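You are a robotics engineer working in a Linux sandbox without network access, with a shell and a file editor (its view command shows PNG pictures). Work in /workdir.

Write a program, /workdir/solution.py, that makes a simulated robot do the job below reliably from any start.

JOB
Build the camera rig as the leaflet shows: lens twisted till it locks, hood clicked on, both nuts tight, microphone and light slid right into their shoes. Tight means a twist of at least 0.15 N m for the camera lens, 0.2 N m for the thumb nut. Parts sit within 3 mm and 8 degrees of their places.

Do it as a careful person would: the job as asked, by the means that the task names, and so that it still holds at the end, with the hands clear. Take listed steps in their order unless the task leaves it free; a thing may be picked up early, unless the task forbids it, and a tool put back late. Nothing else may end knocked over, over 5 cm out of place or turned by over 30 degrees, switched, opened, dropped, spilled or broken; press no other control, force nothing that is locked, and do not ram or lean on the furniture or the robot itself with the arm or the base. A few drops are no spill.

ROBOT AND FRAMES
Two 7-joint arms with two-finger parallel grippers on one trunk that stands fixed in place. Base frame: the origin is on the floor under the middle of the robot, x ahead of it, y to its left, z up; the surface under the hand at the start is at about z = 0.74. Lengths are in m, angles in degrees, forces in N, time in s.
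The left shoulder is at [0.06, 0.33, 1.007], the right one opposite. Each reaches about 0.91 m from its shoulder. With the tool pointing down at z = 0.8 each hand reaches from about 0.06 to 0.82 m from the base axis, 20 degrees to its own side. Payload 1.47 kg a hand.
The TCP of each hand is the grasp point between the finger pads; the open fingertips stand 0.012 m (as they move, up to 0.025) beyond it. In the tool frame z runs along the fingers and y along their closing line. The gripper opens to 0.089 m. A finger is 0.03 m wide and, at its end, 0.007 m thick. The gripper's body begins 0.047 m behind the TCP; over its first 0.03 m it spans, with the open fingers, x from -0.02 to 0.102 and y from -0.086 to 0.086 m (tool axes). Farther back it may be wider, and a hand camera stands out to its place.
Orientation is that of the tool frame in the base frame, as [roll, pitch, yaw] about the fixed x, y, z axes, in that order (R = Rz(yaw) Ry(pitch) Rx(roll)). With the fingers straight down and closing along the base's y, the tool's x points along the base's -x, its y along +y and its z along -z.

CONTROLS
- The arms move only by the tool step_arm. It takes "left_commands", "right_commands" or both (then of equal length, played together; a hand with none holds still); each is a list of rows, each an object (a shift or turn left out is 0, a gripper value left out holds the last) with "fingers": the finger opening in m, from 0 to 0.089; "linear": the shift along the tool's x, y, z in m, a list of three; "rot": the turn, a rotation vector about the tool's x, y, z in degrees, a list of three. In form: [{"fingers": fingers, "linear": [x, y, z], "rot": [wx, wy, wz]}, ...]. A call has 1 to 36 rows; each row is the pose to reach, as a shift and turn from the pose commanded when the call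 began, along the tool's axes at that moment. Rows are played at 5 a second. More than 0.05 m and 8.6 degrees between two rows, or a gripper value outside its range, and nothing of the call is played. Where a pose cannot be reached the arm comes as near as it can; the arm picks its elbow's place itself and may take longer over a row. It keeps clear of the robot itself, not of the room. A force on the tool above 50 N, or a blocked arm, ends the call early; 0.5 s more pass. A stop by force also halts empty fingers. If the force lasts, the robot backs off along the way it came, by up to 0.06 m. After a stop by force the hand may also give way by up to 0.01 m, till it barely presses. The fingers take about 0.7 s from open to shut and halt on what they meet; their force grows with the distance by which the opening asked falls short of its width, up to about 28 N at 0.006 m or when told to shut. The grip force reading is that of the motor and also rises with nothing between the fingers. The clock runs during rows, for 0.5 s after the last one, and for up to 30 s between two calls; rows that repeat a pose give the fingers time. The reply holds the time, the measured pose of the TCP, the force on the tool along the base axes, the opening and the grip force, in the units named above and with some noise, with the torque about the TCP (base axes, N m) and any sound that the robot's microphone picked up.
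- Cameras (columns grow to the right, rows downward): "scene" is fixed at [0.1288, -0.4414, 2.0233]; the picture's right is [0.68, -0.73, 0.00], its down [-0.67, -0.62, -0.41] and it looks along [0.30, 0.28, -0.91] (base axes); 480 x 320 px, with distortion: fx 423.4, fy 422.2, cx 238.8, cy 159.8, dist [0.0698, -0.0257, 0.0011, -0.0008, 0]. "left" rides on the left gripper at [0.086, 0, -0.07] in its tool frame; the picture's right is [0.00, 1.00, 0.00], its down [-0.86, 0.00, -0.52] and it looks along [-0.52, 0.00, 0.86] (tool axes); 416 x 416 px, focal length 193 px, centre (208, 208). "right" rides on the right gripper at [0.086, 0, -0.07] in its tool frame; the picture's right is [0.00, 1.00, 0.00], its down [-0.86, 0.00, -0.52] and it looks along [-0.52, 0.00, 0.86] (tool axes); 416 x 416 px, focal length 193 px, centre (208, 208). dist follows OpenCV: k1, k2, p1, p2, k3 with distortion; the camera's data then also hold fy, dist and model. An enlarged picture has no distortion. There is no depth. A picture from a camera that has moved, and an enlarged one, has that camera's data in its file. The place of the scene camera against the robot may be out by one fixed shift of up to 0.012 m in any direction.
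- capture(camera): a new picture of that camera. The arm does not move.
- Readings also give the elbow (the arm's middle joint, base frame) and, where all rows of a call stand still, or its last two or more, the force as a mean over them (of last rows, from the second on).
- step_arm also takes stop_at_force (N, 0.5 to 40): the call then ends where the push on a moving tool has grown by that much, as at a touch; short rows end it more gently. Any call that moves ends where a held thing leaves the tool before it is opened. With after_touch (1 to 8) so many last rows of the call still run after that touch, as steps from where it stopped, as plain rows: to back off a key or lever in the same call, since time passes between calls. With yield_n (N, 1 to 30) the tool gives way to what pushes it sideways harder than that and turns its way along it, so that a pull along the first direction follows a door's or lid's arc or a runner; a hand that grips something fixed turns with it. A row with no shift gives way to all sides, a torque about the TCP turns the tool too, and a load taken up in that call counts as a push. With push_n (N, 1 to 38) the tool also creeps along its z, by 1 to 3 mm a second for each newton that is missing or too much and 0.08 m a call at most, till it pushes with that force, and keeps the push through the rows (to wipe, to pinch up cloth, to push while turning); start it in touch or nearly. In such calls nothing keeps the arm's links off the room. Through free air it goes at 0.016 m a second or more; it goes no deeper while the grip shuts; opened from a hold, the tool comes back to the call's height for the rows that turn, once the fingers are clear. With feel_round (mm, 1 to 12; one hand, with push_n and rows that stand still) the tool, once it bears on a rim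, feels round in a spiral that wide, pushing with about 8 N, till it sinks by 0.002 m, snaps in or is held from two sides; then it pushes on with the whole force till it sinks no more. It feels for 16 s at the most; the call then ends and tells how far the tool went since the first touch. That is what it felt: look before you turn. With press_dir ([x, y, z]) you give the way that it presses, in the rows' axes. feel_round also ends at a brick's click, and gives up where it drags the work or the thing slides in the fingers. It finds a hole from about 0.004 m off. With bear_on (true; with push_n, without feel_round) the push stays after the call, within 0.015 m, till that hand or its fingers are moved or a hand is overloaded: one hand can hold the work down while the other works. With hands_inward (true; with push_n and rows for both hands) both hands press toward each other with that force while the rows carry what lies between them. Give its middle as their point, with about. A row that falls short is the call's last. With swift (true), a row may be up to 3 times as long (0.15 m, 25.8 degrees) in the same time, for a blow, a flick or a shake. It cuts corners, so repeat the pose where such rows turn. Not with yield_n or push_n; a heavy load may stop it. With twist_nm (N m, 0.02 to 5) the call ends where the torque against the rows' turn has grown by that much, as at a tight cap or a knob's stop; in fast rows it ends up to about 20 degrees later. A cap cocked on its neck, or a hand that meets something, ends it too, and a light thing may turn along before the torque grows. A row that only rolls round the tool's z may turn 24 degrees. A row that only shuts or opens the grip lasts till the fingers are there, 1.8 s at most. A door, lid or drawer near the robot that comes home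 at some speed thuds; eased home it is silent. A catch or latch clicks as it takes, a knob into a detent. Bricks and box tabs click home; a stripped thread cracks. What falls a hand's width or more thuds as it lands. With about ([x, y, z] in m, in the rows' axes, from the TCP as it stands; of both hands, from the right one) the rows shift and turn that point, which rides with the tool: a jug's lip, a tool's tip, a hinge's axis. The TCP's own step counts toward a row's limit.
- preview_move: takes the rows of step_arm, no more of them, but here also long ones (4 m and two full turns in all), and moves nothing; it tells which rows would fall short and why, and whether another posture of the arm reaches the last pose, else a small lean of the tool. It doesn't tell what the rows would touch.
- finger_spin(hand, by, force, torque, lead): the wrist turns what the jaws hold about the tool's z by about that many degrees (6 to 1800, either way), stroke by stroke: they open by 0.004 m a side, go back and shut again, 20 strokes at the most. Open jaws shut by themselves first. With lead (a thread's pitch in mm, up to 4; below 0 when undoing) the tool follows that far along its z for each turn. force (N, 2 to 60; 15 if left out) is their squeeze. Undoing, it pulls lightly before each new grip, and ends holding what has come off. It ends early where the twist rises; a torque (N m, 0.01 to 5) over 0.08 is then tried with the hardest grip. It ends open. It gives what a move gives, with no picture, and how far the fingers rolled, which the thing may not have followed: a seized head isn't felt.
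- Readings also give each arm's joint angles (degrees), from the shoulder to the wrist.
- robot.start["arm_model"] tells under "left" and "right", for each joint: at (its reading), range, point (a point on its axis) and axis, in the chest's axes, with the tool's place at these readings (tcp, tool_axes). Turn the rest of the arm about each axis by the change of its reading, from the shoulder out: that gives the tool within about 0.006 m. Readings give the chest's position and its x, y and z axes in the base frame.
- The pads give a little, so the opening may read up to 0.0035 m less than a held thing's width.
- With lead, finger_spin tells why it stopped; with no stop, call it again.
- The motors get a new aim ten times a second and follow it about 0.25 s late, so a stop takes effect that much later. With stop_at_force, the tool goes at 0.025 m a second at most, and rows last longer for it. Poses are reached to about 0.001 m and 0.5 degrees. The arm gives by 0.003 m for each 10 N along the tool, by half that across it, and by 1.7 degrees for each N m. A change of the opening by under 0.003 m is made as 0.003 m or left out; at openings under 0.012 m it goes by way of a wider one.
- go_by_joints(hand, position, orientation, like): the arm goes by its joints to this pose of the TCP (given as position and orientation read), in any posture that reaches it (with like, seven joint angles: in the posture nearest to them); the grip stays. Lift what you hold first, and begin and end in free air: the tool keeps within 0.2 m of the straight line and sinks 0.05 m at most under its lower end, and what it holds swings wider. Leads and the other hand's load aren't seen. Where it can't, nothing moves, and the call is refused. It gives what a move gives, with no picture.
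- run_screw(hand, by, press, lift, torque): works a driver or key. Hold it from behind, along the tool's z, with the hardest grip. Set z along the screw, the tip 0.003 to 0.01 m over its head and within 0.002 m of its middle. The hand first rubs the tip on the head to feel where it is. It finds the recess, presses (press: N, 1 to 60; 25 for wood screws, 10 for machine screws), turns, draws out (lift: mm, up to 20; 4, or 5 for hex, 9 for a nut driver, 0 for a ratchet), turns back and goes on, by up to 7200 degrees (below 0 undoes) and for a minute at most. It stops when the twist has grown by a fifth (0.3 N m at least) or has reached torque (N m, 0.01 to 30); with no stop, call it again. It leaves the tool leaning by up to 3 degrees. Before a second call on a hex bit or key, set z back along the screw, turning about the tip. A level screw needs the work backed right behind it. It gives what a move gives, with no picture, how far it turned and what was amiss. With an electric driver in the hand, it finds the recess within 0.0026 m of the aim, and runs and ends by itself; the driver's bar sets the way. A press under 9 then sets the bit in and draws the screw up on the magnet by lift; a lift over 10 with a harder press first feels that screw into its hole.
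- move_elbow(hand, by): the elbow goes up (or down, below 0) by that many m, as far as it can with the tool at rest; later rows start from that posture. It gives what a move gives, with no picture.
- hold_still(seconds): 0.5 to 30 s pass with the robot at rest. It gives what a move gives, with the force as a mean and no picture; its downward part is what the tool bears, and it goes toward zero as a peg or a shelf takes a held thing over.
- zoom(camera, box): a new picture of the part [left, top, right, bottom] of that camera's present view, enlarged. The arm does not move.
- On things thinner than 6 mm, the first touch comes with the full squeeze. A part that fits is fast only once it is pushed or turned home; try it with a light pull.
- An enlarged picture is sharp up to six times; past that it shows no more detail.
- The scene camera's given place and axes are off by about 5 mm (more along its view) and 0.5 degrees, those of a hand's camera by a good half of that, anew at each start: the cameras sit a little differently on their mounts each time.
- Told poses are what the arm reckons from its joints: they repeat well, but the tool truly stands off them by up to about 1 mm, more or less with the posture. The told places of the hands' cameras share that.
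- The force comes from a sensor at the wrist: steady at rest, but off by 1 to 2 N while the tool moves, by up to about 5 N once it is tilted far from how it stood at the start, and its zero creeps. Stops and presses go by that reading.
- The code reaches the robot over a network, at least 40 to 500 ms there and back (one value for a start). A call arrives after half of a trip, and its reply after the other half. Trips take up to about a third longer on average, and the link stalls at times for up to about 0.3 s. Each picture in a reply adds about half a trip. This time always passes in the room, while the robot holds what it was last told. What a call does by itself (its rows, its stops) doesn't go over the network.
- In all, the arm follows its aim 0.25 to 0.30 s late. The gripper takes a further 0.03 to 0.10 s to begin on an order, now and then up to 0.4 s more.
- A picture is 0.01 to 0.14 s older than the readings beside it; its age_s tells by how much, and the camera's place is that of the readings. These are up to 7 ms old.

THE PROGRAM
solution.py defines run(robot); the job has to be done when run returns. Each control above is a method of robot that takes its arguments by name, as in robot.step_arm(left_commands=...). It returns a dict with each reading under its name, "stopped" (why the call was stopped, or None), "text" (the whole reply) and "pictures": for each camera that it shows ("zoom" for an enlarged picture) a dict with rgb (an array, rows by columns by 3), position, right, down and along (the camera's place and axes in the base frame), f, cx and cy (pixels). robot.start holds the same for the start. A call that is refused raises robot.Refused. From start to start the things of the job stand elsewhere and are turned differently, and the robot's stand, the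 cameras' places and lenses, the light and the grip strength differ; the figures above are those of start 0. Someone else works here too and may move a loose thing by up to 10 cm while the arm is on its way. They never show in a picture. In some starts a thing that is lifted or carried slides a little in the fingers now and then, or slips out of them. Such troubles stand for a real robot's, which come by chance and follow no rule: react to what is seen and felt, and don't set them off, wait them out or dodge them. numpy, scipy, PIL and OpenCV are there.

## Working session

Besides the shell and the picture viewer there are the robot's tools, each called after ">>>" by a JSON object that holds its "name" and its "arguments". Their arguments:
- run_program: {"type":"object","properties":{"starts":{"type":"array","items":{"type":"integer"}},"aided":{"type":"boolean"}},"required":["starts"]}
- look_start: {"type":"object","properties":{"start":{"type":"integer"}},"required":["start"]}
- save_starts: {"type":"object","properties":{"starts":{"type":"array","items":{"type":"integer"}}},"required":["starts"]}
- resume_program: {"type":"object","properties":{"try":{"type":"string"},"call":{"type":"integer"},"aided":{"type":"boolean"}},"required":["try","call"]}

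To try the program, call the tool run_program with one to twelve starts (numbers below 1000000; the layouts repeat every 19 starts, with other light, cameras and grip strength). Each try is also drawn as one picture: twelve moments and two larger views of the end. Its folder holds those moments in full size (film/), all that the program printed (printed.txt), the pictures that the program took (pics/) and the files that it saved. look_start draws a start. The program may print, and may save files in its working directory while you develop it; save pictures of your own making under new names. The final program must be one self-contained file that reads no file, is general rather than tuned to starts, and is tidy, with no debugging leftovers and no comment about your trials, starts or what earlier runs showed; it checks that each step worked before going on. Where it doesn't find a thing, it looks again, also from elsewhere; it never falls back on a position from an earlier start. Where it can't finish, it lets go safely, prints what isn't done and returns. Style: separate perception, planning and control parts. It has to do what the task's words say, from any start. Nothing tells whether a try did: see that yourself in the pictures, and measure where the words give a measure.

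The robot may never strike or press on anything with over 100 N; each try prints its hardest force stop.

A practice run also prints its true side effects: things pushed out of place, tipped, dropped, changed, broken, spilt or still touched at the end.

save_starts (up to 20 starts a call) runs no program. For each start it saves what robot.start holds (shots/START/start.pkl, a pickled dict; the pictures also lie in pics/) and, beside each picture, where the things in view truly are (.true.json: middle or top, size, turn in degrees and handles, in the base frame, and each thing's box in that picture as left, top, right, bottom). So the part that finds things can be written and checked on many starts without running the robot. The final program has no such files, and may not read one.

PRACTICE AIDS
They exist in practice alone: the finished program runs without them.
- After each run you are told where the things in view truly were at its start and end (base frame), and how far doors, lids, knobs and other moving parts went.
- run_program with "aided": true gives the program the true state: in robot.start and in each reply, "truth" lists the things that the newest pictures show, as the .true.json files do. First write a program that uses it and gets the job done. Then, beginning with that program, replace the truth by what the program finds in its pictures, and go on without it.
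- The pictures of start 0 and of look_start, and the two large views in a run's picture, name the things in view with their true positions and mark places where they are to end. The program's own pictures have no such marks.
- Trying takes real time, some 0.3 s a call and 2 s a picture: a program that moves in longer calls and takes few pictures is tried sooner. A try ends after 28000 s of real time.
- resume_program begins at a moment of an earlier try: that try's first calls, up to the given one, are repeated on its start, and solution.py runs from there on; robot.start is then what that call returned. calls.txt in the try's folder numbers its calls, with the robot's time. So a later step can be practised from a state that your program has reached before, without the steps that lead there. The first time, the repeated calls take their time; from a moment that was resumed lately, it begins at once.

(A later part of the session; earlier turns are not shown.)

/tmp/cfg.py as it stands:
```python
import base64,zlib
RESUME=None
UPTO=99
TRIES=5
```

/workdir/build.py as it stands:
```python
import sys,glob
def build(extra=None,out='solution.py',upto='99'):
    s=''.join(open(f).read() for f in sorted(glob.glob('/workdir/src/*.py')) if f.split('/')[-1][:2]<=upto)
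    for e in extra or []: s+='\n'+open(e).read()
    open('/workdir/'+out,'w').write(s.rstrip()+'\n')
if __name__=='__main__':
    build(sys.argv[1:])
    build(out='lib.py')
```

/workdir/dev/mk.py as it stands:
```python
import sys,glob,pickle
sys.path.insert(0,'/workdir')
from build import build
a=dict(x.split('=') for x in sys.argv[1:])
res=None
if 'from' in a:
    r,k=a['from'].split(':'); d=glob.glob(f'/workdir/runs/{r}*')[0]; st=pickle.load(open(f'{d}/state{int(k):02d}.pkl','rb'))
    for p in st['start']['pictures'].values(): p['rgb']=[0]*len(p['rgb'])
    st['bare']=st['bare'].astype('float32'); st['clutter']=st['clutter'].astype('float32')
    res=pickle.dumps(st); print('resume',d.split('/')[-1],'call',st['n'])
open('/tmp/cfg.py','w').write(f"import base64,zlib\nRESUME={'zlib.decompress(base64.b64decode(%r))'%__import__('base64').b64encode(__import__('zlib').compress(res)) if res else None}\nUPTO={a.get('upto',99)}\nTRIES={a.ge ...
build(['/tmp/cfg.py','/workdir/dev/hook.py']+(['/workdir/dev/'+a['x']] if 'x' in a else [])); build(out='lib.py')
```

```bash
cd /workdir && cat src/45_plan.py
```

```text
# ======================================================================================
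# Planning: clearances, grasps and ways
# ======================================================================================

GATE_Z = 1.0
WIDEST = 0.088
DOWN = pose(np.diag([-1.0, 1.0, -1.0]))


@functools.cache
def gripper_arrays(gap):
    spans = np.array([box[:3] for box in gripper_boxes(gap)]) * MM
    return spans.mean(2), np.ptp(spans, axis=2) / 2, np.array([box[3] for box in gripper_boxes(gap)]) * MM


def clearance(tool, gap, points, table=True):
    """How far the gripper keeps from the points and the table beyond its margins, up to 0.02."""
    middle, half, margin = gripper_arrays(round(gap, 3))
    p = (points - tool[:3, 3]) @ tool[:3, :3]
    p[:, 1] = np.abs(p[:, 1])
    p = p[(np.abs(p[:, 0] - 0.025) < 0.11) & (p[:, 1] < 0.12) & (np.abs(p[:, 2] + 0.135) < 0.185)]
    least = 0.02
    if len(p):
        least = (np.linalg.norm(np.maximum(np.abs(p[:, None] - middle) - half, 0), axis=2) - margin).min()
    if table:
        up = tool[2, :3] * (1, -np.sign(tool[2, 1]), 1)
        least = min(least, (tool[2, 3] + middle @ up - half @ np.abs(up) - 1.5 * margin - TABLE_Z).min())
    return min(least, 0.02)


def gripper_cloud(tool, gap):
    """Points along the edges and over the faces of a gripper, with its margins."""
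    middle, half, margin = gripper_arrays(round(gap, 3))
    points = []
    for m, h in zip(middle, half + margin[:, None]):
        grid = np.stack(np.meshgrid(*[np.linspace(-1, 1, int(a / 0.007) + 2) for a in h]), -1).reshape(-1, 3)
        points.append(m + h * grid[np.abs(grid).max(1) == 1])
    points = np.vstack(points)
    return apply(tool, np.vstack([points, points * (1, -1, 1)]))


def in_between(poses, stride=0.02, sweep=20):
    """The poses with more between them."""
    result = [poses[0]]
    for a, b in zip(poses, poses[1:]):
        n = int(max(np.array(difference(a, b)) / (stride, sweep))) + 1
        result += [blend(a, b, (k + 1) / n) for k in range(n)]
    return result


class Grasp:
    """A way to hold a thing: the tool's pose in the thing's frame, the width between the pads, a cost."""

    def __init__(self, tool, width, cost=0.0):
        self.tool, self.width, self.cost = tool, width, cost

    def opening(self, room):
        return min(self.width + room, WIDEST)


@functools.cache
def grasps_of(kind, pinches=None):
    """The grasps that the pinches allow without the gripper touching the thing elsewhere."""
    found = []
    for pinch in pinches or kind.pinches:
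        first = -EY if pinch.axis[2] else -EZ
        for angle, flip, lean, (rank, depth) in itertools.product(
                [a for a in pinch.angles if a >= 0 or not kind.round], SIDES, pinch.leans, enumerate(pinch.depths)):
            tool = (frame(flip * pinch.axis, turn(pinch.axis, angle)[:3, :3] @ first, pinch.middle)
                    @ turn(EX, lean) @ shift(z=depth - finger_tip(pinch.width)))
            if clearance(tool, min(pinch.width + 0.008, WIDEST), kind.cloud, False) > 0:
                found.append(Grasp(tool, pinch.width, pinch.cost + 0.5 * rank + abs(lean) / 8))
    return found


class Reach:
    """A checked way for a hand: poses from a gate in free air inward, and the posture at the gate."""

    def __init__(self, hand, poses, joints, gap):
        self.hand, self.poses, self.joints, self.gap = hand, poses, joints, gap
        self.grasp, self.twin = None, np.eye(4)


class Site:
    """Where a thing is to go. way lists its poses there, from outside in, as moves in its seat's frame."""

    def __init__(self, seat, way, upright=False):
        self.seat, self.way, self.upright = seat, way, upright

    def tools(self, grasp, twin):
        return [self.seat @ move @ twin @ grasp.tool for move in self.way]


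def table_site(where):
    up = inverse(where)[:3, 2]
    return Site(where, [shift(*up * height) for height in (0.04, 0.015, 0)])


def rig_site(thing):
    """A part's place on the rig, with the way in."""
    def along(axis, *distances):
        return [shift(*axis * d * MM) for d in distances]

    shoe = [shift(0, -0.0235, 0.03), shift(0, -0.0235, 0.005), shift(0, -0.0235, 0), np.eye(4)]
    ways = {"battery": along(EZ, 45, 13, 0), "camera": along(EY, 45, 13, 0),
            "lens": along(EZ, 28, 9, 0) + [turn(EZ, -40)], "hood": along(EZ, 28, 10, 0),
            "grip": along(EZ, 125, 99, 0), "bar": along(EZ, 50, 25, 0), "nut": along(EZ, 40, 15, 0),
            "microphone": shoe, "light": shoe, "filter": [shift(0, -0.003, 0.07), shift(0, -0.003, 0.047), np.eye(4)]}
    return Site(thing.goal(), ways[thing.name.split()[-1]], upright=thing.name.endswith("nut"))


class Planner:
    """Finds grasps, ways and viewpoints that the arms can reach and that keep clear of all that is known."""

    PICK_ROOMS, RELEASE_ROOM = (0.018, 0.01), 0.009

    def __init__(self, world, start):
        self.world = world
        self.kin = {hand: Kinematics(start, hand.name) for hand in world.hands}
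        self.homes, self.shunned, self.reserved = {}, [], np.zeros((0, 3))
        for hand in world.hands:
            home = shift(0.33, 0.42 * hand.side, 1.1) @ turn(EZ, 180) @ DOWN
            self.homes[hand] = Reach(hand, [home], self.kin[hand].best(home)[0], WIDEST)

    def obstacles(self, without=None):
        standing = [t for t in self.world.known() if t is not without and not isinstance(t.carrier, Hand)]
        return np.vstack([self.world.clutter] + [t.cloud() for t in standing])

    def links(self, hand, joints):
        """Points along the middle of an arm, from the shoulder to the wrist."""
        tool, places = self.kin[hand].forward(joints)
        places = np.vstack([places, apply(tool, (0, 0, -0.22))])
        return np.vstack([np.linspace(a, b, 6) for a, b in zip(places, places[1:])])

    def apart(self, hand, joints, gap, other_joints, other_gap):
        """Whether the two arms keep clear of each other in these postures."""
        tools = self.kin[hand].forward(joints)[0], self.kin[hand.other].forward(other_joints)[0]
        links = self.links(hand, joints), self.links(hand.other, other_joints)
        if cKDTree(links[0]).query(links[1])[0].min() < 0.15:
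            return False
        if np.linalg.norm(tools[0][:3, 3] - tools[1][:3, 3]) > 0.5:
            return True
        clouds = gripper_cloud(tools[0], gap), gripper_cloud(tools[1], other_gap)
        return (clearance(tools[0], gap, clouds[1], False) > 0
                and min(cKDTree(links[k]).query(clouds[1 - k][::4])[0].min() for k in (0, 1)) > 0.075)

    def ease(self, hand, tool):
        return self.kin[hand].best(tool)[1]

    def postures(self, hand, poses, last=None):
        """Postures along poses that end in the easiest one; None where the arm can't follow."""
        chain = [self.kin[hand].best(poses[-1], last, 3)[0]]
        for tool in in_between(poses, 0.05)[-2::-1]:
            if chain[0] is None:
                break
            joints = self.kin[hand].best(tool, chain[0], 40)[0]
            chain.insert(0, joints if joints is not None and np.abs(joints - chain[0]).max() < 45 else None)
        return None if chain[0] is None else chain

    def gate(self, hand, tool):
        """A pose in free air over a pose, drawn toward the shoulder where that is far."""
        inward = unit((self.kin[hand].shoulder - tool[:3, 3]) * (1, 1, 0))
        gates = [moved(tool, pull * inward + max(GATE_Z - tool[2, 3], 0) * EZ) for pull in np.arange(0, 0.2, 0.04)]
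        return min(enumerate(gates), key=lambda g: self.ease(hand, g[1]) + 0.7 * g[0])[1]

    def reach(self, hand, poses, gap, points):
        """Checks a way inward from the gate over its first pose."""
        poses = [self.gate(hand, poses[0])] + list(poses)
        if any(clearance(tool, gap, points) < 0 for tool in in_between(poses)):
            return None
        chain = self.postures(hand, poses)
        return chain and Reach(hand, poses, chain[0], gap)

    def swing_is_free(self, hand, start, end):
        """Whether an arm, with its load, can go between two postures by its joints."""
        points, load = self.obstacles(), self.world.load(hand)
        tree = cKDTree(points)
        for joints in np.linspace(start, end, int(np.abs(end - start).max() / 10) + 3)[1:-1]:
            tool = self.kin[hand].forward(joints)[0]
            if (clearance(tool, hand.gap, points) < 0.012 or tree.query(self.links(hand, joints))[0].min() < 0.09
                    or not self.apart(hand, joints, hand.gap, hand.other.joints, hand.other.gap)
                    or load and tree.query(apply(tool @ load.local, load.kind.cloud[::7]))[0].min() < 0.025):
                return False
        return True

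    def routes(self, reach):
        """Free ways by the joints to a reach's gate, the shortest first, each as a list of (pose, posture)."""
        hand, kin = reach.hand, self.kin[reach.hand]
        home, middle = self.homes[hand], (hand.joints + reach.joints) / 2
        halfway = kin.forward(middle)[0]
        stops = [(moved(halfway, (0.45 - halfway[0, 3], 0, 1.1 - halfway[2, 3])), middle), (home.poses[0], middle),
                 (moved(home.poses[0], (0.1, -0.2 * hand.side, 0.05)), middle)]
        escapes = [(moved(hand.pose, (dx, dy * hand.side, dz)), hand.joints)
                   for dy, dz, dx in itertools.product((0.15, 0), (0, 0.14), (0, -0.08, 0.1))]
        for stages in [[]] + [[stop] for stop in stops + escapes] + [[e, (home.poses[0], home.joints)] for e in escapes]:
            route = [(tool, kin.best(tool, near, 3)[0]) for tool, near in stages] + [(reach.poses[0], reach.joints)]
            postures = [hand.joints] + [joints for _, joints in route]
            if all(b is not None and self.swing_is_free(hand, a, b) for a, b in zip(postures, postures[1:])):
                yield route

    def load_room(self, thing, where, tree):
        """How far a thing at a pose keeps from the table and from the points of a tree."""
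        cloud = apply(where, thing.kind.cloud[::4])
        return min(tree.query(cloud, distance_upper_bound=0.05)[0].min(), cloud[:, 2].min() - TABLE_Z + 0.005)

    def low_ways(self, hand, target):
        """Straight ways that take a laden hand to a pose just over the things, turning it one way or the other."""
        load, points, start = self.world.load(hand), self.obstacles(), hand.aim
        tree = cKDTree(points)

        def is_free(tool):
            from_ends = min(np.linalg.norm((tool - end)[:2, 3]) for end in (start, target))
            return (self.load_room(load, tool @ load.local, tree) > min(0.006 + 0.6 * from_ends, 0.025)
                    and clearance(tool, hand.gap, points) > min(0.4 * from_ends - 0.001, 0.012))

        for detour in (0, 180) if difference(start, target)[1] > 100 else (0,):
            for lifts in sorted(itertools.product(np.arange(0, 0.15, 0.02), repeat=2), key=sum):
                a, b = raised(start, lifts[0]), raised(target, lifts[1])
                middle = blend(a, b, 0.5)
                way = [a, turn_about(middle[:3, 3], EZ, detour) @ middle, b, target]
                if all(map(is_free, in_between(way, 0.012, 6)[1:])):
                    yield way
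                    break

    # ---- taking and placing

    def rate(self, hand, tools, gap, points):
        """The cost of standing at some poses: awkward postures, little room, a tilted tool, failures there."""
        if max(tool[2, 2] for tool in tools) > -0.05:
            return np.inf
        room = 0.02
        for tool in tools:
            room = min(room, clearance(tool, gap, points))
            if room < 0:
                return np.inf
        failures = sum(h is hand and np.all(np.less(difference(bad, tool), (0.02, 20)))
                       for h, bad in self.shunned for tool in (tools[0], tools[-1]))
        return (max(self.ease(hand, tool) for tool in tools) + max(1 - room / 0.006, 0)
                + 1.5 * (1 + tools[-1][2, 2]) + failures)

    def pick_costs(self, thing, where, hand, grasp, points):
        """The ways to take a thing with a grasp, as (cost, tool pose, opening), the best first."""
        options = []
        for twin in thing.kind.twins:
            tool = where @ twin @ grasp.tool
            for rank, room in enumerate(self.PICK_ROOMS):
                cost = self.rate(hand, [tool], grasp.opening(room), points) + rank
                if cost < np.inf:
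                    options.append((cost + grasp.cost, tool, grasp.opening(room)))
                    break
        return sorted(options, key=lambda o: o[0])

    def pick_reach(self, hand, grasp, options, points, onward):
        """A way to one of the picks; those are liked from which the hand turns little to its onward pose."""
        for _, tool, gap in sorted(options, key=lambda o: o[0] + difference(o[1], onward)[1] / 90)[:4]:
            reach = self.reach(hand, [tool @ shift(z=-0.085), tool], gap, points)
            if reach and self.reach(hand, [raised(tool, 0.09), tool], grasp.opening(0.003), points):
                reach.grasp = grasp
                return reach
        return None

    def still_fits(self, reach, tool):
        """Whether a planned pick can be shifted to the pose that a closer look calls for."""
        distance, angle = difference(reach.poses[-1], tool)
        return (distance < 0.02 and angle < 20 and self.ease(reach.hand, tool) < np.inf
                and min(clearance(tool @ shift(z=-back), reach.gap, self.obstacles()) for back in (0, 0.02)) > -0.002)

    def place_costs(self, thing, site, hand, grasp, points):
        """The ways to bring a thing to a site with a grasp, as (cost, twin), the best first."""
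        options = []
        for twin in thing.kind.twins:
            tools = site.tools(grasp, twin)
            if not site.upright or tools[-1][2, 2] < -0.99:
                options.append((self.rate(hand, tools[:0:-1], grasp.opening(self.RELEASE_ROOM), points), twin))
        return sorted((o for o in options if o[0] < np.inf), key=lambda o: o[0])

    def place_reach(self, site, hand, grasp, options, points, coming=None):
        """A way to one of the placings; those are liked to which the hand turns little from a pose it comes from."""
        gap = grasp.opening(self.RELEASE_ROOM)
        if coming is not None:
            options = sorted(options, key=lambda o: o[0] + difference(site.tools(grasp, o[1])[0], coming)[1] / 90)
        for _, twin in options[:4]:
            tools = site.tools(grasp, twin)
            reach = self.reach(hand, tools, gap, points)
            if reach and self.reach(hand, [tools[-1] @ shift(z=-0.06), tools[-1]], gap, points):
                reach.grasp, reach.twin = grasp, twin
                return reach
        return None

    def holds(self, thing, where=None):
        """The hands and grasps that a thing is or can be held with, as (cost, hand, grasp, pick options)."""
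        if where is None and isinstance(thing.carrier, Hand):
< truncated lines 295-296 >
        points = np.vstack([self.obstacles(thing), apply(where, thing.kind.shape_at(where).cloud)])
        points = points[np.linalg.norm(points - where[:3, 3], axis=1) < 0.35]
        rated = [(hand, grasp, self.pick_costs(thing, where, hand, grasp, points))
                 for hand in self.world.hands for grasp in grasps_of(thing.kind)]
        return sorted(((o[0][0], hand, grasp, o) for hand, grasp, o in rated if o), key=lambda h: h[0])

    def direct(self, thing, holds, site):
        """A pick (None if it is held) and a placing by one hand."""
        points = self.obstacles(thing)
        near = points[np.linalg.norm(points - site.seat[:3, 3], axis=1) < 0.4]
        rated = [(cost, hand, grasp, picks, self.place_costs(thing, site, hand, grasp, near))
                 for cost, hand, grasp, picks in holds]
        for _, hand, grasp, picks, places in sorted((r for r in rated if r[4]), key=lambda r: r[0] + r[4][0][0])[:25]:
            place = self.place_reach(site, hand, grasp, places, points, None if picks else hand.pose)
            pick = place and picks and self.pick_reach(hand, grasp, picks, points, place.poses[1])
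            if pick or place and not picks:
                return pick, None, place
        return None

    def meeting(self, thing, grasps, points):
        """Reaches for both hands, with their grasps, to a place in the air where one takes a thing from the other."""
        left, right = (grasps[hand].tool for hand in self.world.hands)
        centring = inverse(frame(right[:3, 2] - left[:3, 2], left[:3, 2] + right[:3, 2], (left + right)[:3, 3] / 2))
        tree, options = cKDTree(points), []
        for lean, swing, x, z in itertools.product((0, 25, 50, -25), (0, 25, -25), (0.42, 0.48), (0.84, 0.88, 0.94, 1.03)):
            where = shift(x, 0, z) @ turn(EZ, swing) @ turn(EY, -lean) @ frame(EY, -EZ) @ centring
            if self.load_room(thing, where, tree) > 0.03 and all(
                    clearance(where @ g.tool, g.opening(0.014), points) > 0.015 for g in grasps.values()):
                options.append((sum(self.ease(hand, where @ g.tool) for hand, g in grasps.items()) + 15 * z, where))
        for _, where in sorted(options, key=lambda o: o[0])[:5]:
            reaches = [self.reach(hand, [where @ g.tool @ shift(z=-0.12), where @ g.tool], g.opening(0.014), points)
                       for hand, g in grasps.items()]
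            if all(reaches):
                a, b = reaches
                a.grasp, b.grasp = grasps.values()
                if self.apart(a.hand, self.postures(a.hand, a.poses)[-1], a.gap, self.postures(b.hand, b.poses)[-1], b.gap):
                    return reaches
        return None

    def relayed(self, thing, holds, site):
        """A pick, a meeting of the hands and a placing by the second hand."""
        points = self.obstacles(thing)
        near = points[np.linalg.norm(points - site.seat[:3, 3], axis=1) < 0.4]
        places = [(hand, grasp, self.place_costs(thing, site, hand, grasp, near))
                  for hand in self.world.hands for grasp in grasps_of(thing.kind)]
        pairs = [(first[0] + second[2][0][0] + second[1].cost, first, second) for first in holds[:30] for second in places
                 if second[2] and second[0] is not first[1]
                 and 70 < angle_between(first[2].tool[:3, 2], second[1].tool[:3, 2]) < 150]
        for _, (_, giver, given, picks), (taker, taken, options) in sorted(pairs, key=lambda p: p[0])[:300]:
            clouds = [gripper_cloud(given.tool @ shift(z=-back), given.opening(0.014)) for back in (0, 0.02)]
            if min(clearance(taken.tool @ shift(z=-back), taken.opening(0.014), np.vstack(clouds), False)
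                   for back in (0, 0.02)) < 0.002:
                continue
            place = self.place_reach(site, taker, taken, options, points)
            meeting = place and self.meeting(thing, {giver: given, taker: taken}, points)
            pick = meeting and picks and self.pick_reach(giver, given, picks, points, meeting[0].poses[-1])
            if pick or meeting and not picks:
                return pick, meeting, place
        return None

    def transfer(self, thing, site, where=None):
        """How to bring a thing to a site: a pick, a meeting and a placing; the first two may be None."""
        holds = self.holds(thing, where)
        return self.direct(thing, holds, site) or self.relayed(thing, holds, site)

    def regrasp(self, thing):
        """A way to take a part that has entered its host, with a grasp that can finish the joint."""
        points = self.obstacles(thing)
        options = [(cost + grasp.cost, hand, grasp, twin) for hand in self.world.hands for grasp in grasps_of(thing.kind)
                   for cost, twin in self.place_costs(thing, rig_site(thing), hand, grasp, points)]
        for _, hand, grasp, twin in sorted(options, key=lambda o: o[0])[:20]:
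            tool = thing.pose @ twin @ grasp.tool
            reach = self.reach(hand, [tool @ shift(z=-0.085), tool], grasp.opening(self.RELEASE_ROOM), points)
            if reach:
                reach.grasp, reach.twin = grasp, twin
                return reach
        return None

    # ---- making room

    def blockers(self, thing, site):
        """The loose parts that keep a thing from being brought to a site; the way that they bar is reserved."""
        others = [t for t in self.world.loose() if t.host and t is not thing and not t.kind.holder]
        for other in others:
            other.found = False
        pick, meeting, place = self.transfer(thing, site) or (None, None, None)
        for other in others:
            other.found = True
        tools = [(tool, reach.gap) for reach in (pick, *(meeting or ()), place) if reach for tool in in_between(reach.poses)]
        self.reserved = np.vstack([self.reserved] + [gripper_cloud(*tool)[::9] for tool in tools])
        return [other for other in others if any(clearance(*tool, other.cloud(), False) < 0.002 for tool in tools)]

    def front_zone(self, length=0.135):
        """Points in front of the base where the lens and the hood need room."""
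        grid = np.mgrid[-0.045:0.046:0.01, -length:-0.05:0.01].reshape(2, -1).T
        return apply(self.world.base.pose, np.column_stack([grid, 0 * grid[:, 0]]))

    def in_the_way(self):
        """The loose parts that stand where the lens and the hood need room."""
        zone = cKDTree(self.front_zone()[:, :2])
        return [thing for thing in self.world.loose()
                if thing.name not in ("base", "lens") and zone.query(thing.cloud()[:, :2])[0].min() < 0.006]

    def hemmed_in(self):
        """The loose parts that could not be taken to their places once the parts before them are on the rig."""
        parts = {thing: thing.local for thing in self.world.loose() if thing.host}
        hemmed = []
        for thing in parts:
            if not (thing.kind.holder or self.transfer(thing, rig_site(thing)) or self.stopover(thing, rig_site(thing))):
                hemmed.append(thing)
            thing.put(thing.goal(), thing.host)
        for thing, where in parts.items():
            thing.put(where)
        return hemmed

    def spots(self, thing):
        """Free places on the table to stand a thing, the handiest first."""
        base, bare = self.world.base, self.world.bare
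        reserved = self.reserved[self.reserved[:, 2] < TABLE_Z + np.ptp(thing.kind.cloud[:, 2]) + 0.01]
        taken = cKDTree(np.vstack([self.obstacles(thing), self.front_zone(), reserved])[:, :2])
        radius = np.linalg.norm((thing.kind.cloud - thing.kind.middle)[:, :2], axis=1).max()
        places = bare[::11]
        places = places[places[:, 0] < base.pose[0, 3] + 0.05]
        room = np.minimum(taken.query(places)[0] - radius, 0.05)
        rim = radius * np.array([(np.cos(a), np.sin(a)) for a in np.linspace(0, 2 * np.pi, 8, endpoint=False)])
        good = (room > 0.012) & (cKDTree(bare).query(places[:, None] + rim)[0].max(1) < 0.003)
        if thing.carrier is None and thing.pose[2, 2] > 0.9:
            good &= np.linalg.norm(places - thing.middle()[:2], axis=1) > 0.04
        costs = np.linalg.norm(places - (0.45, base.pose[1, 3] / 2), axis=1) - 6 * room
        if not self.world.things["hood"].done:
            costs += 0.3 * (cKDTree(self.front_zone(0.3)[:, :2]).query(places)[0] < radius + 0.02)
        chosen = []
        for place in places[good][np.argsort(costs[good])]:
            if all(np.linalg.norm(place - c) > 0.05 for c in chosen):
                chosen.append(place)
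        return chosen[:8]

    def stopover(self, thing, onward=None):
        """A site on the table for a thing and the plan to get it there; from there it can go onward."""
        holds = self.holds(thing)
        rests = [rest for rest in thing.kind.rests if abs(rest[2, 3] - thing.kind.holder) > 1e-6 or not thing.kind.holder]
        yaws = [0] if thing.kind.round else [-90, 90, 0, 180]
        for way, spot in itertools.product((self.direct, self.relayed), self.spots(thing)):
            for rest, yaw in itertools.product(rests[:2], yaws):
                site = table_site(flat_pose(*spot, yaw) @ shift(*-apply(rest, thing.kind.middle)[:2]) @ rest)
                plan = way(thing, holds, site)
                if plan and (not onward or self.transfer(thing, onward, site.seat)):
                    return site, plan
        return None

    # ---- looking and steadying

    def stations(self, hand, near=None):
        """Viewpoints over a hand's half of the table, or round a point."""
        if near is None:
            rows = ((0.42, 22), (0.57, 22), (0.72, 26))
            places = [(x, y, tilt) for k, y in enumerate((0.17, -0.02) if hand.side > 0 else (-0.40, -0.21))
                      for x, tilt in rows[::1 - 2 * k]]
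        else:
            places = [(min(near[0] + dx, 0.74), near[1] + dy, 26) for dx, dy in
                      ((-0.13, 0.11), (0.05, 0.11), (-0.04, 0), (0.05, -0.11), (-0.13, -0.11))
                      if self.world.load(hand.other) or (near[1] + dy > -0.05) == (hand.side > 0)]
        for x, y, tilt in places:
            tool = turn(EY, -tilt) @ turn(EZ, 180) @ DOWN
            tool = moved(tool, (max(x, 0.36), y, 1.1) - apply(tool, hand.mount[:3, 3]))
            joints = self.kin[hand].best(tool, hand.joints, 0.3)[0]
            if joints is not None:
                yield Reach(hand, [tool], joints, WIDEST)

    def calibration_tour(self, hand):
        """Viewpoints over the base with the hand turned and tilted in different ways."""
        point = apply(self.world.base.pose, (0, 0, 0.02))
        outward = unit((point - self.kin[hand].shoulder) * (1, 1, 0))
        heading = np.degrees(np.arctan2(outward[1], outward[0]))
        for yaw, tilt in ((180, 42), (100, 25), (20, 15), (-20, 0), (-100, 25)):
            for more in (0, 10, 20):
                tool = turn(np.cross(outward, EZ), tilt + more) @ turn(EZ, heading + yaw * hand.side) @ DOWN
                camera = tool @ hand.mount
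                distance = (GATE_Z - 0.005 + camera[2, 3] - point[2]) / -camera[2, 2]
                tool = moved(tool, point - apply(camera @ turn(EX, 10), (0, 0, distance)))
                tool = raised(tool, GATE_Z - tool[2, 3])
                joints = self.kin[hand].best(tool, hand.joints, 0.3)[0]
                if joints is not None and tool[0, 3] < point[0] + 0.1:
                    yield Reach(hand, [tool], joints, WIDEST)
                    break

    def insight(self, thing, tool, eye):
        """How much a view from an eye tells of a held thing's sliding and swinging, as a matrix."""
        at = tool @ thing.local
        points, across = thing.shape.outline(apply(inverse(at), eye))
        points, across = apply(thing.local, points), across @ thing.local[:3, :3].T
        covers = [(t.shape, t.pose) for t in self.world.known() if t.fitted]
        for shape, where in covers + [(gripper_shape(round(thing.carrier.gap, 3)), tool)]:
            shown = ~shape.hides(apply(inverse(where) @ tool, points), apply(inverse(where), eye), MM)
            points, across = points[shown], across[shown]
        slopes = np.column_stack([across[:, ::2], np.cross(points, across)[:, 1] / 0.03])
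        return slopes.T @ slopes

    def keeps_apart(self, reach, busy):
        """Whether a reach keeps clear of the other arm, where that is and at its busy poses."""
        hand, other = reach.hand, reach.hand.other
        working = [self.kin[other].best(tool, other.joints, 40)[0] for tool in busy]
        return all(self.apart(hand, joints, reach.gap, others, other.gap) for joints in self.postures(hand, reach.poses)[::-2]
                   for others in [other.joints] + working if others is not None)

    def lookout(self, hand, thing, busy):
        """A viewpoint that adds most to what the other hand's camera sees of its load, at its first busy pose."""
        target, points, options = apply(busy[0] @ thing.local, thing.kind.middle), self.obstacles(), []
        own = self.insight(thing, busy[0], (busy[0] @ hand.other.mount)[:3, 3]) + np.eye(3)
        for heading, dip in itertools.product(range(0, 360, 30), (25, 45)):
            way = (turn(EZ, heading) @ turn(EY, dip))[:3, 0]
            if way[0] > -0.5 and way[1] * hand.side < 0.5:
                gain = np.log(np.linalg.det(own + self.insight(thing, busy[0], target - 0.3 * way)))
                for roll, distance in itertools.product(range(0, 360, 45), (0.27, 0.35)):
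                    camera = frame(-EZ, way, target - distance * way) @ turn(EZ, roll) @ turn(EX, -20)
                    tool = camera @ inverse(hand.mount)
                    if tool[2, 2] < -0.2:
                        options.append((0.6 * self.ease(hand, tool) - gain + 5 * distance, tool))
        for cost, tool in sorted(options, key=lambda o: o[0])[:40]:
            reach = cost < np.inf and clearance(tool, WIDEST, points) > 0.019 and self.reach(hand, [tool], WIDEST, points)
            if reach and self.keeps_apart(reach, busy) and next(self.routes(reach), None):
                return reach
        return None

    def steadying(self, hand, thing, pinches, busy):
        """A grasp that holds a fitted thing still and keeps clear of the other hand at its busy poses."""
        points, other = self.obstacles(), hand.other
        points = np.vstack([points] + [gripper_cloud(tool, other.gap + self.RELEASE_ROOM) for tool in busy])
        options = [(self.rate(hand, [thing.pose @ g.tool], g.opening(0.012), points) + g.cost, g)
                   for g in grasps_of(thing.kind, pinches)]
        for cost, grasp in sorted(options, key=lambda o: o[0])[:20]:
            tool, gap = thing.pose @ grasp.tool, grasp.opening(0.012)
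            reach = cost < np.inf and self.reach(hand, [tool @ shift(z=-0.085), tool], gap, points)
            if reach and self.keeps_apart(reach, busy):
                reach.grasp = grasp
                return reach
        return None
```

```bash
cd /workdir && python3 dev/mk.py && ls runs | tail -30 && nproc && free -g
```

```text
035_start1
035_start2
035_start3
035_start4
035_start5
035_start6
036_start3
037_start1
037_start13
037_start2
037_start5
037_start7
037_start8
038_start1
038_start5
038_start7
038_start8
039_start10
039_start11
039_start12
039_start13
039_start14
039_start15
039_start2
039_start3
039_start4
039_start6
039_start8
039_start9
040_start13
2
               total        used        free      shared  buff/cache   available
Mem:               3           0           3           0           0           3
Swap:              0           0           0
```

>>> {"name": "run_program", "arguments": {"starts": [0,16,17,18], "aided": true}}

```text
start 0: the program ran to its end; ended at 1368 s after 533 calls; force stops 0; side effects: none; picture: runs/041_start0/film.png
truly, at the start (base frame, m): rig base middle [0.572, -0.14, 0.793], turned -99.0 degrees; video camera middle [0.4, -0.078, 0.765], turned -86.0 degrees; battery pack middle [0.446, -0.419, 0.765], turned 166.0 degrees; top bar middle [0.732, -0.218, 0.762], turned -79.0 degrees; wooden grip middle [0.694, 0.041, 0.777], turned -29.0 degrees; wooden grip middle [0.355, 0.119, 0.777], turned -145.0 degrees; shotgun microphone middle [0.431, 0.054, 0.758], turned -16.0 degrees; video light middle [0.49, -0.338, 0.77], turned -176.0 degrees; amber filter middle [0.605, -0.397, 0.774], turned -74.0 degrees; camera lens middle [0.429, -0.186, 0.764], turned -81.0 degrees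; lens hood middle [0.396, -0.28, 0.751], turned -34.0 degrees; thumb nut middle [0.58, 0.087, 0.747], turned -43.0 degrees; thumb nut middle [0.497, 0.06, 0.747], turned 124.0 degrees; large sail middle [0.455, -0.508, 0.784], turned -90.0 degrees; filter block middle [0.604, -0.397, 0.749], turned -74.0 degrees; large sail middle [0.455, -0.563, 0.784], turned -90.0 degrees
truly, at the end (base frame, m): rig base middle [0.578, -0.142, 0.793], turned -99.0 degrees; video camera middle [0.557, -0.138, 0.787], turned -99.0 degrees; battery pack middle [0.609, -0.146, 0.778], turned -99.0 degrees; top bar middle [0.56, -0.139, 0.835], turned -99.0 degrees; wooden grip middle [0.544, -0.246, 0.79], turned -99.0 degrees; wooden grip middle [0.577, -0.032, 0.79], turned -153.0 degrees; shotgun microphone middle [0.575, -0.093, 0.854], turned -99.0 degrees; video light middle [0.563, -0.188, 0.866], turned -98.0 degrees; amber filter middle [0.557, -0.187, 0.883], turned -98.0 degrees; camera lens middle [0.514, -0.132, 0.786], turned 81.0 degrees; lens hood middle [0.485, -0.127, 0.786], turned -99.0 degrees; thumb nut middle [0.577, -0.033, 0.843], turned -66.0 degrees; thumb nut middle [0.544, -0.246, 0.843], turned 94.0 degrees; large sail middle [0.455, -0.508, 0.784], turned -90.0 degrees; large sail middle [0.455, -0.563, 0.784], turned -90.0 degrees; large sail middle [0.455, -0.618, 0.784], turned -90.0 degrees
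camera: the camera lies otherwise than planned
camera: the camera lies otherwise than planned
BUILT
real 1771 cpu 190

start 16: the program ran to its end; ended at 1341 s after 590 calls; force stops 0; side effects: none; picture: runs/041_start16/film.png
truly, at the start (base frame, m): rig base middle [0.608, -0.199, 0.793], turned 83.0 degrees; video camera middle [0.423, -0.11, 0.765], turned -90.0 degrees; battery pack middle [0.426, -0.419, 0.765], turned 104.0 degrees; top bar middle [0.73, -0.177, 0.762], turned -91.0 degrees; wooden grip middle [0.742, -0.012, 0.777], turned -70.0 degrees; wooden grip middle [0.601, -0.023, 0.777], turned 144.0 degrees; shotgun microphone middle [0.387, 0.036, 0.758], turned -29.0 degrees; video light middle [0.508, -0.43, 0.77], turned -48.0 degrees; amber filter middle [0.733, -0.371, 0.774], turned -97.0 degrees; camera lens middle [0.39, -0.215, 0.764], turned -73.0 degrees; lens hood middle [0.421, -0.317, 0.751], turned -78.0 degrees; thumb nut middle [0.473, -0.205, 0.747], turned -163.0 degrees; thumb nut middle [0.527, -0.001, 0.747], turned 43.0 degrees; large sail middle [0.455, -0.558, 0.784], turned -90.0 degrees; large sail middle [0.455, -0.613, 0.784], turned -90.0 degrees; long mast middle [0.62, -0.565, 0.813], turned -90.0 degrees
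truly, at the end (base frame, m): rig base middle [0.614, -0.201, 0.793], turned -99.0 degrees; video camera middle [0.594, -0.197, 0.787], turned -99.0 degrees; battery pack middle [0.646, -0.205, 0.778], turned -99.0 degrees; top bar middle [0.597, -0.198, 0.835], turned -99.0 degrees; wooden grip middle [0.613, -0.091, 0.79], turned 11.0 degrees; wooden grip middle [0.58, -0.304, 0.79], turned -164.0 degrees; shotgun microphone middle [0.612, -0.152, 0.854], turned -99.0 degrees; video light middle [0.6, -0.247, 0.866], turned -98.0 degrees; amber filter middle [0.595, -0.245, 0.883], turned -98.0 degrees; camera lens middle [0.55, -0.191, 0.786], turned -99.0 degrees; lens hood middle [0.522, -0.186, 0.786], turned -99.0 degrees; thumb nut middle [0.58, -0.305, 0.843], turned 109.0 degrees; thumb nut middle [0.613, -0.091, 0.843], turned 12.0 degrees; large sail middle [0.455, -0.558, 0.784], turned -90.0 degrees; large sail middle [0.455, -0.613, 0.784], turned -90.0 degrees; large sail middle [0.455, -0.668, 0.784], turned -90.0 degrees
right nut: the right nut is not where it was
BUILT
real 1740 cpu 182

start 17: the program ran to its end; ended at 1383 s after 564 calls; force stops 0; side effects: none; picture: runs/041_start17/film.png
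truly, at the start (base frame, m): rig base middle [0.614, -0.079, 0.793], turned -80.0 degrees; video camera middle [0.457, -0.042, 0.765], turned -9.0 degrees; battery pack middle [0.45, -0.354, 0.765], turned -57.0 degrees; top bar middle [0.749, -0.117, 0.762], turned -95.0 degrees; wooden grip middle [0.648, 0.128, 0.777], turned -97.0 degrees; wooden grip middle [0.346, 0.033, 0.777], turned -87.0 degrees; shotgun microphone middle [0.462, 0.126, 0.758], turned 43.0 degrees; video light middle [0.526, -0.361, 0.77], turned -42.0 degrees; amber filter middle [0.643, -0.308, 0.774], turned -77.0 degrees; camera lens middle [0.398, -0.129, 0.764], turned -90.0 degrees; lens hood middle [0.413, -0.243, 0.751], turned -6.0 degrees; thumb nut middle [0.474, 0.034, 0.747], turned 180.0 degrees; thumb nut middle [0.551, 0.155, 0.747], turned -129.0 degrees; large sail middle [0.455, -0.458, 0.784], turned -90.0 degrees
truly, at the end (base frame, m): rig base middle [0.619, -0.079, 0.793], turned -81.0 degrees; video camera middle [0.598, -0.082, 0.787], turned -81.0 degrees; battery pack middle [0.65, -0.074, 0.778], turned -81.0 degrees; top bar middle [0.602, -0.082, 0.835], turned -81.0 degrees; wooden grip middle [0.585, 0.025, 0.79], turned 3.0 degrees; wooden grip middle [0.618, -0.189, 0.79], turned -78.0 degrees; shotgun microphone middle [0.601, -0.034, 0.854], turned -81.0 degrees; video light middle [0.62, -0.128, 0.866], turned -81.0 degrees; amber filter middle [0.614, -0.129, 0.883], turned -81.0 degrees; camera lens middle [0.555, -0.089, 0.786], turned 99.0 degrees; lens hood middle [0.526, -0.093, 0.786], turned -81.0 degrees; thumb nut middle [0.619, -0.188, 0.843], turned 174.0 degrees; thumb nut middle [0.584, 0.025, 0.843], turned -142.0 degrees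; large sail middle [0.455, -0.458, 0.784], turned -90.0 degrees; large sail middle [0.455, -0.513, 0.784], turned -90.0 degrees; large sail middle [0.455, -0.568, 0.784], turned -90.0 degrees
lens: the lens did not catch in its mount
hood: the hood is not where it was
BUILT
real 1797 cpu 221

start 18: the program ran to its end; ended at 687 s after 331 calls; force stops 0; side effects: rig bar is still touched; picture: runs/041_start18/film.png
truly, at the start (base frame, m): rig base middle [0.679, -0.043, 0.793], turned -84.0 degrees; video camera middle [0.532, 0.03, 0.765], turned -104.0 degrees; battery pack middle [0.472, -0.259, 0.765], turned 46.0 degrees; top bar middle [0.793, 0.033, 0.762], turned -90.0 degrees; wooden grip middle [0.657, -0.215, 0.777], turned -153.0 degrees; wooden grip middle [0.763, 0.197, 0.777], turned 77.0 degrees; shotgun microphone middle [0.468, 0.165, 0.758], turned 56.0 degrees; video light middle [0.551, -0.308, 0.77], turned 63.0 degrees; amber filter middle [0.77, -0.243, 0.774], turned -76.0 degrees; camera lens middle [0.433, 0.047, 0.764], turned 153.0 degrees; lens hood middle [0.539, -0.114, 0.751], turned -69.0 degrees; thumb nut middle [0.693, 0.191, 0.747], turned 80.0 degrees; thumb nut middle [0.574, 0.14, 0.747], turned 71.0 degrees; large sail middle [0.505, -0.409, 0.784], turned -90.0 degrees
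truly, at the end (base frame, m): rig base middle [0.683, -0.044, 0.793], turned -84.0 degrees; video camera middle [0.662, -0.046, 0.787], turned -84.0 degrees; battery pack middle [0.715, -0.041, 0.778], turned 96.0 degrees; top bar middle [0.757, 0.047, 0.99], turned -86.0 degrees; wooden grip middle [0.677, -0.153, 0.79], turned -148.0 degrees; wooden grip middle [0.655, 0.061, 0.79], turned 53.0 degrees; shotgun microphone middle [0.468, 0.165, 0.758], turned 56.0 degrees; video light middle [0.551, -0.308, 0.77], turned 63.0 degrees; amber filter middle [0.77, -0.243, 0.774], turned -76.0 degrees; camera lens middle [0.618, -0.05, 0.786], turned 96.0 degrees; lens hood middle [0.59, -0.053, 0.786], turned -84.0 degrees; thumb nut middle [0.693, 0.191, 0.747], turned 80.0 degrees; thumb nut middle [0.574, 0.14, 0.747], turned 71.0 degrees; bar rest middle [0.793, 0.033, 0.747], turned -90.0 degrees; rig leaflet middle [0.947, -0.074, 0.873], turned -90.0 degrees; large sail middle [0.505, -0.409, 0.784], turned -90.0 degrees
camera: the camera is not where it was
bar: the bar does not show in the fingers
bar: the bar does not show in the fingers
bar: the bar does not show in the fingers
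bar: the bar does not show in the fingers
bar: the bar does not show in the fingers
bar: the bar does not show in the fingers
GAVE UP giving up on the bar
real 806 cpu 97
```

```bash
cd /workdir && cat dev/lg.sh; grep -n "bar" runs/041_start18/log.txt | cut -c1-220 | tail -30; ls runs/041_start18/ov | tail
```

```text
#!/bin/bash
# lg.sh RUN FROM TO : compact log
f=$(ls -d /workdir/runs/$1*|head -1)/log.txt
awk -v a=${2:-0} -v b=${3:-99999} '/^[0-9]+ t/{n=$1} n>=a&&n<=b' $f | grep -v "look zoom\|look capture" | sed 's/  */ /g; s/stopped in row/STOP/; s/ (left hand)//; s/ (right hand)//; s/changed by as much as was asked/force/; s/stop_at_force/saf/' | cut -c1-${W:-200}
49:       find bar 0.73 (array([792.76,  33.18, 754.4 ]), -90, np.float64(1.0))
418:       plan bar [('left', 'tilt 31', 'tcp', array([-31.46,  -2.1 ,  17.42]), 'gap 68'), ('left', 'tilt 31', 'tcp', array([-31.46,  -2.1 ,  17.42]), 'gap 59')] False
425:       locate bar moved 0.5 mm 0.1 deg [0.87, 0.48] err[-0.3  0.7  0. ] 
428:       locate bar moved 0.3 mm 0.1 deg [0.82, 0.43] err[-0.4  0.5  0.1] 
433:       locate_held bar moved 0.0 mm 0.0 deg [0.42] err[-2.1 -1.6  0.4] 
434:## bar: the bar does not show in the fingers
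436:       plan bar [('left', 'tilt 31', 'tcp', array([-32.04,  -2.31,  17.88]), 'gap 60')] False
438:       locate_held bar moved 0.0 mm 0.0 deg [0.34] err[-2.  -1.2 -0.2] 
439:## bar: the bar does not show in the fingers
440:       plan bar [('left', 'tilt 31', 'tcp', array([-32.04,  -2.31,  17.88]), 'gap 60')] False
442:       locate_held bar moved 0.0 mm 0.0 deg [0.27] err[-2.  -1.2 -0.4] 
443:## bar: the bar does not show in the fingers
444:       plan bar [('left', 'tilt 31', 'tcp', array([-32.04,  -2.31,  17.88]), 'gap 60')] False
446:       locate_held bar moved 0.0 mm 0.0 deg [0.36] err[-2.  -1.2 -0.4] 
447:## bar: the bar does not show in the fingers
448:       plan bar [('left', 'tilt 31', 'tcp', array([-32.04,  -2.31,  17.88]), 'gap 60')] False
450:       locate_held bar moved 0.0 mm 0.0 deg [0.37] err[-2.  -1.2 -0.4] 
451:## bar: the bar does not show in the fingers
452:       plan bar [('left', 'tilt 31', 'tcp', array([-32.04,  -2.31,  17.88]), 'gap 60')] False
454:       locate_held bar moved 0.0 mm 0.0 deg [0.36] err[-2.  -1.2 -0.4] 
455:## bar: the bar does not show in the fingers
456:## GAVE UP giving up on the bar
303_locate_held_right_grip.jpg
313_locate_seated_right_grip.jpg
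319_locate_bar.jpg
321_locate_bar.jpg
325_locate_held_bar.jpg
327_locate_held_bar.jpg
328_locate_held_bar.jpg
329_locate_held_bar.jpg
330_locate_held_bar.jpg
331_locate_held_bar.jpg
```

```bash
cd /workdir && python3 -c "
import cv2,numpy as np
a=[cv2.imread('runs/041_start18/ov/'+f) for f in ('321_locate_bar.jpg','325_locate_held_bar.jpg','329_locate_held_bar.jpg')]
cv2.imwrite('pics/m.png',np.hstack(a))"; W=220 dev/lg.sh 041_start18 318 332
```

```text
318 t668 pick>enter>glide l [778.8 106.8 844.4] F[0.5 0.4 0.3] g67.7 
 locate bar moved 0.5 mm 0.1 deg [0.87, 0.48] err[-0.3 0.7 0. ] 
320 t672 bring>pick>glide l [784.9 84.9 805.9] F[0.5 0.4 0.5] g67.7 
 locate bar moved 0.3 mm 0.1 deg [0.82, 0.43] err[-0.4 0.5 0.1] 
322 t675 pick>close_in>touch {'saf': 6} l [790.4 65.3 771.7] F[0.2 0.7 0.6] g67.7 
323 t677 pick>grip>set_fingers l [790.2 65.5 772.2] F[0.68 0.5 0.6 ] g50.8 
324 t679 bring>pick>glide l [790. 65.1 801.5] F[ 0.4 0.5 -2.3] g50.8 
 locate_held bar moved 0.0 mm 0.0 deg [0.42] err[-2.1 -1.6 0.4] 
## bar: the bar does not show in the fingers
326 t683 work>recover>rise l [752.9 78. 999.7] F[ 0.4 0.5 -2.1] g50.8 
 plan bar [('left', 'tilt 31', 'tcp', array([-32.04, -2.31, 17.88]), 'gap 60')] False
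 locate_held bar moved 0.0 mm 0.0 deg [0.34] err[-2. -1.2 -0.2] 
## bar: the bar does not show in the fingers
 plan bar [('left', 'tilt 31', 'tcp', array([-32.04, -2.31, 17.88]), 'gap 60')] False
 locate_held bar moved 0.0 mm 0.0 deg [0.27] err[-2. -1.2 -0.4] 
## bar: the bar does not show in the fingers
 plan bar [('left', 'tilt 31', 'tcp', array([-32.04, -2.31, 17.88]), 'gap 60')] False
 locate_held bar moved 0.0 mm 0.0 deg [0.36] err[-2. -1.2 -0.4] 
## bar: the bar does not show in the fingers
 plan bar [('left', 'tilt 31', 'tcp', array([-32.04, -2.31, 17.88]), 'gap 60')] False
 locate_held bar moved 0.0 mm 0.0 deg [0.37] err[-2. -1.2 -0.4] 
## bar: the bar does not show in the fingers
 plan bar [('left', 'tilt 31', 'tcp', array([-32.04, -2.31, 17.88]), 'gap 60')] False
 locate_held bar moved 0.0 mm 0.0 deg [0.36] err[-2. -1.2 -0.4] 
## bar: the bar does not show in the fingers
## GAVE UP giving up on the bar
## real 806 cpu 97
```

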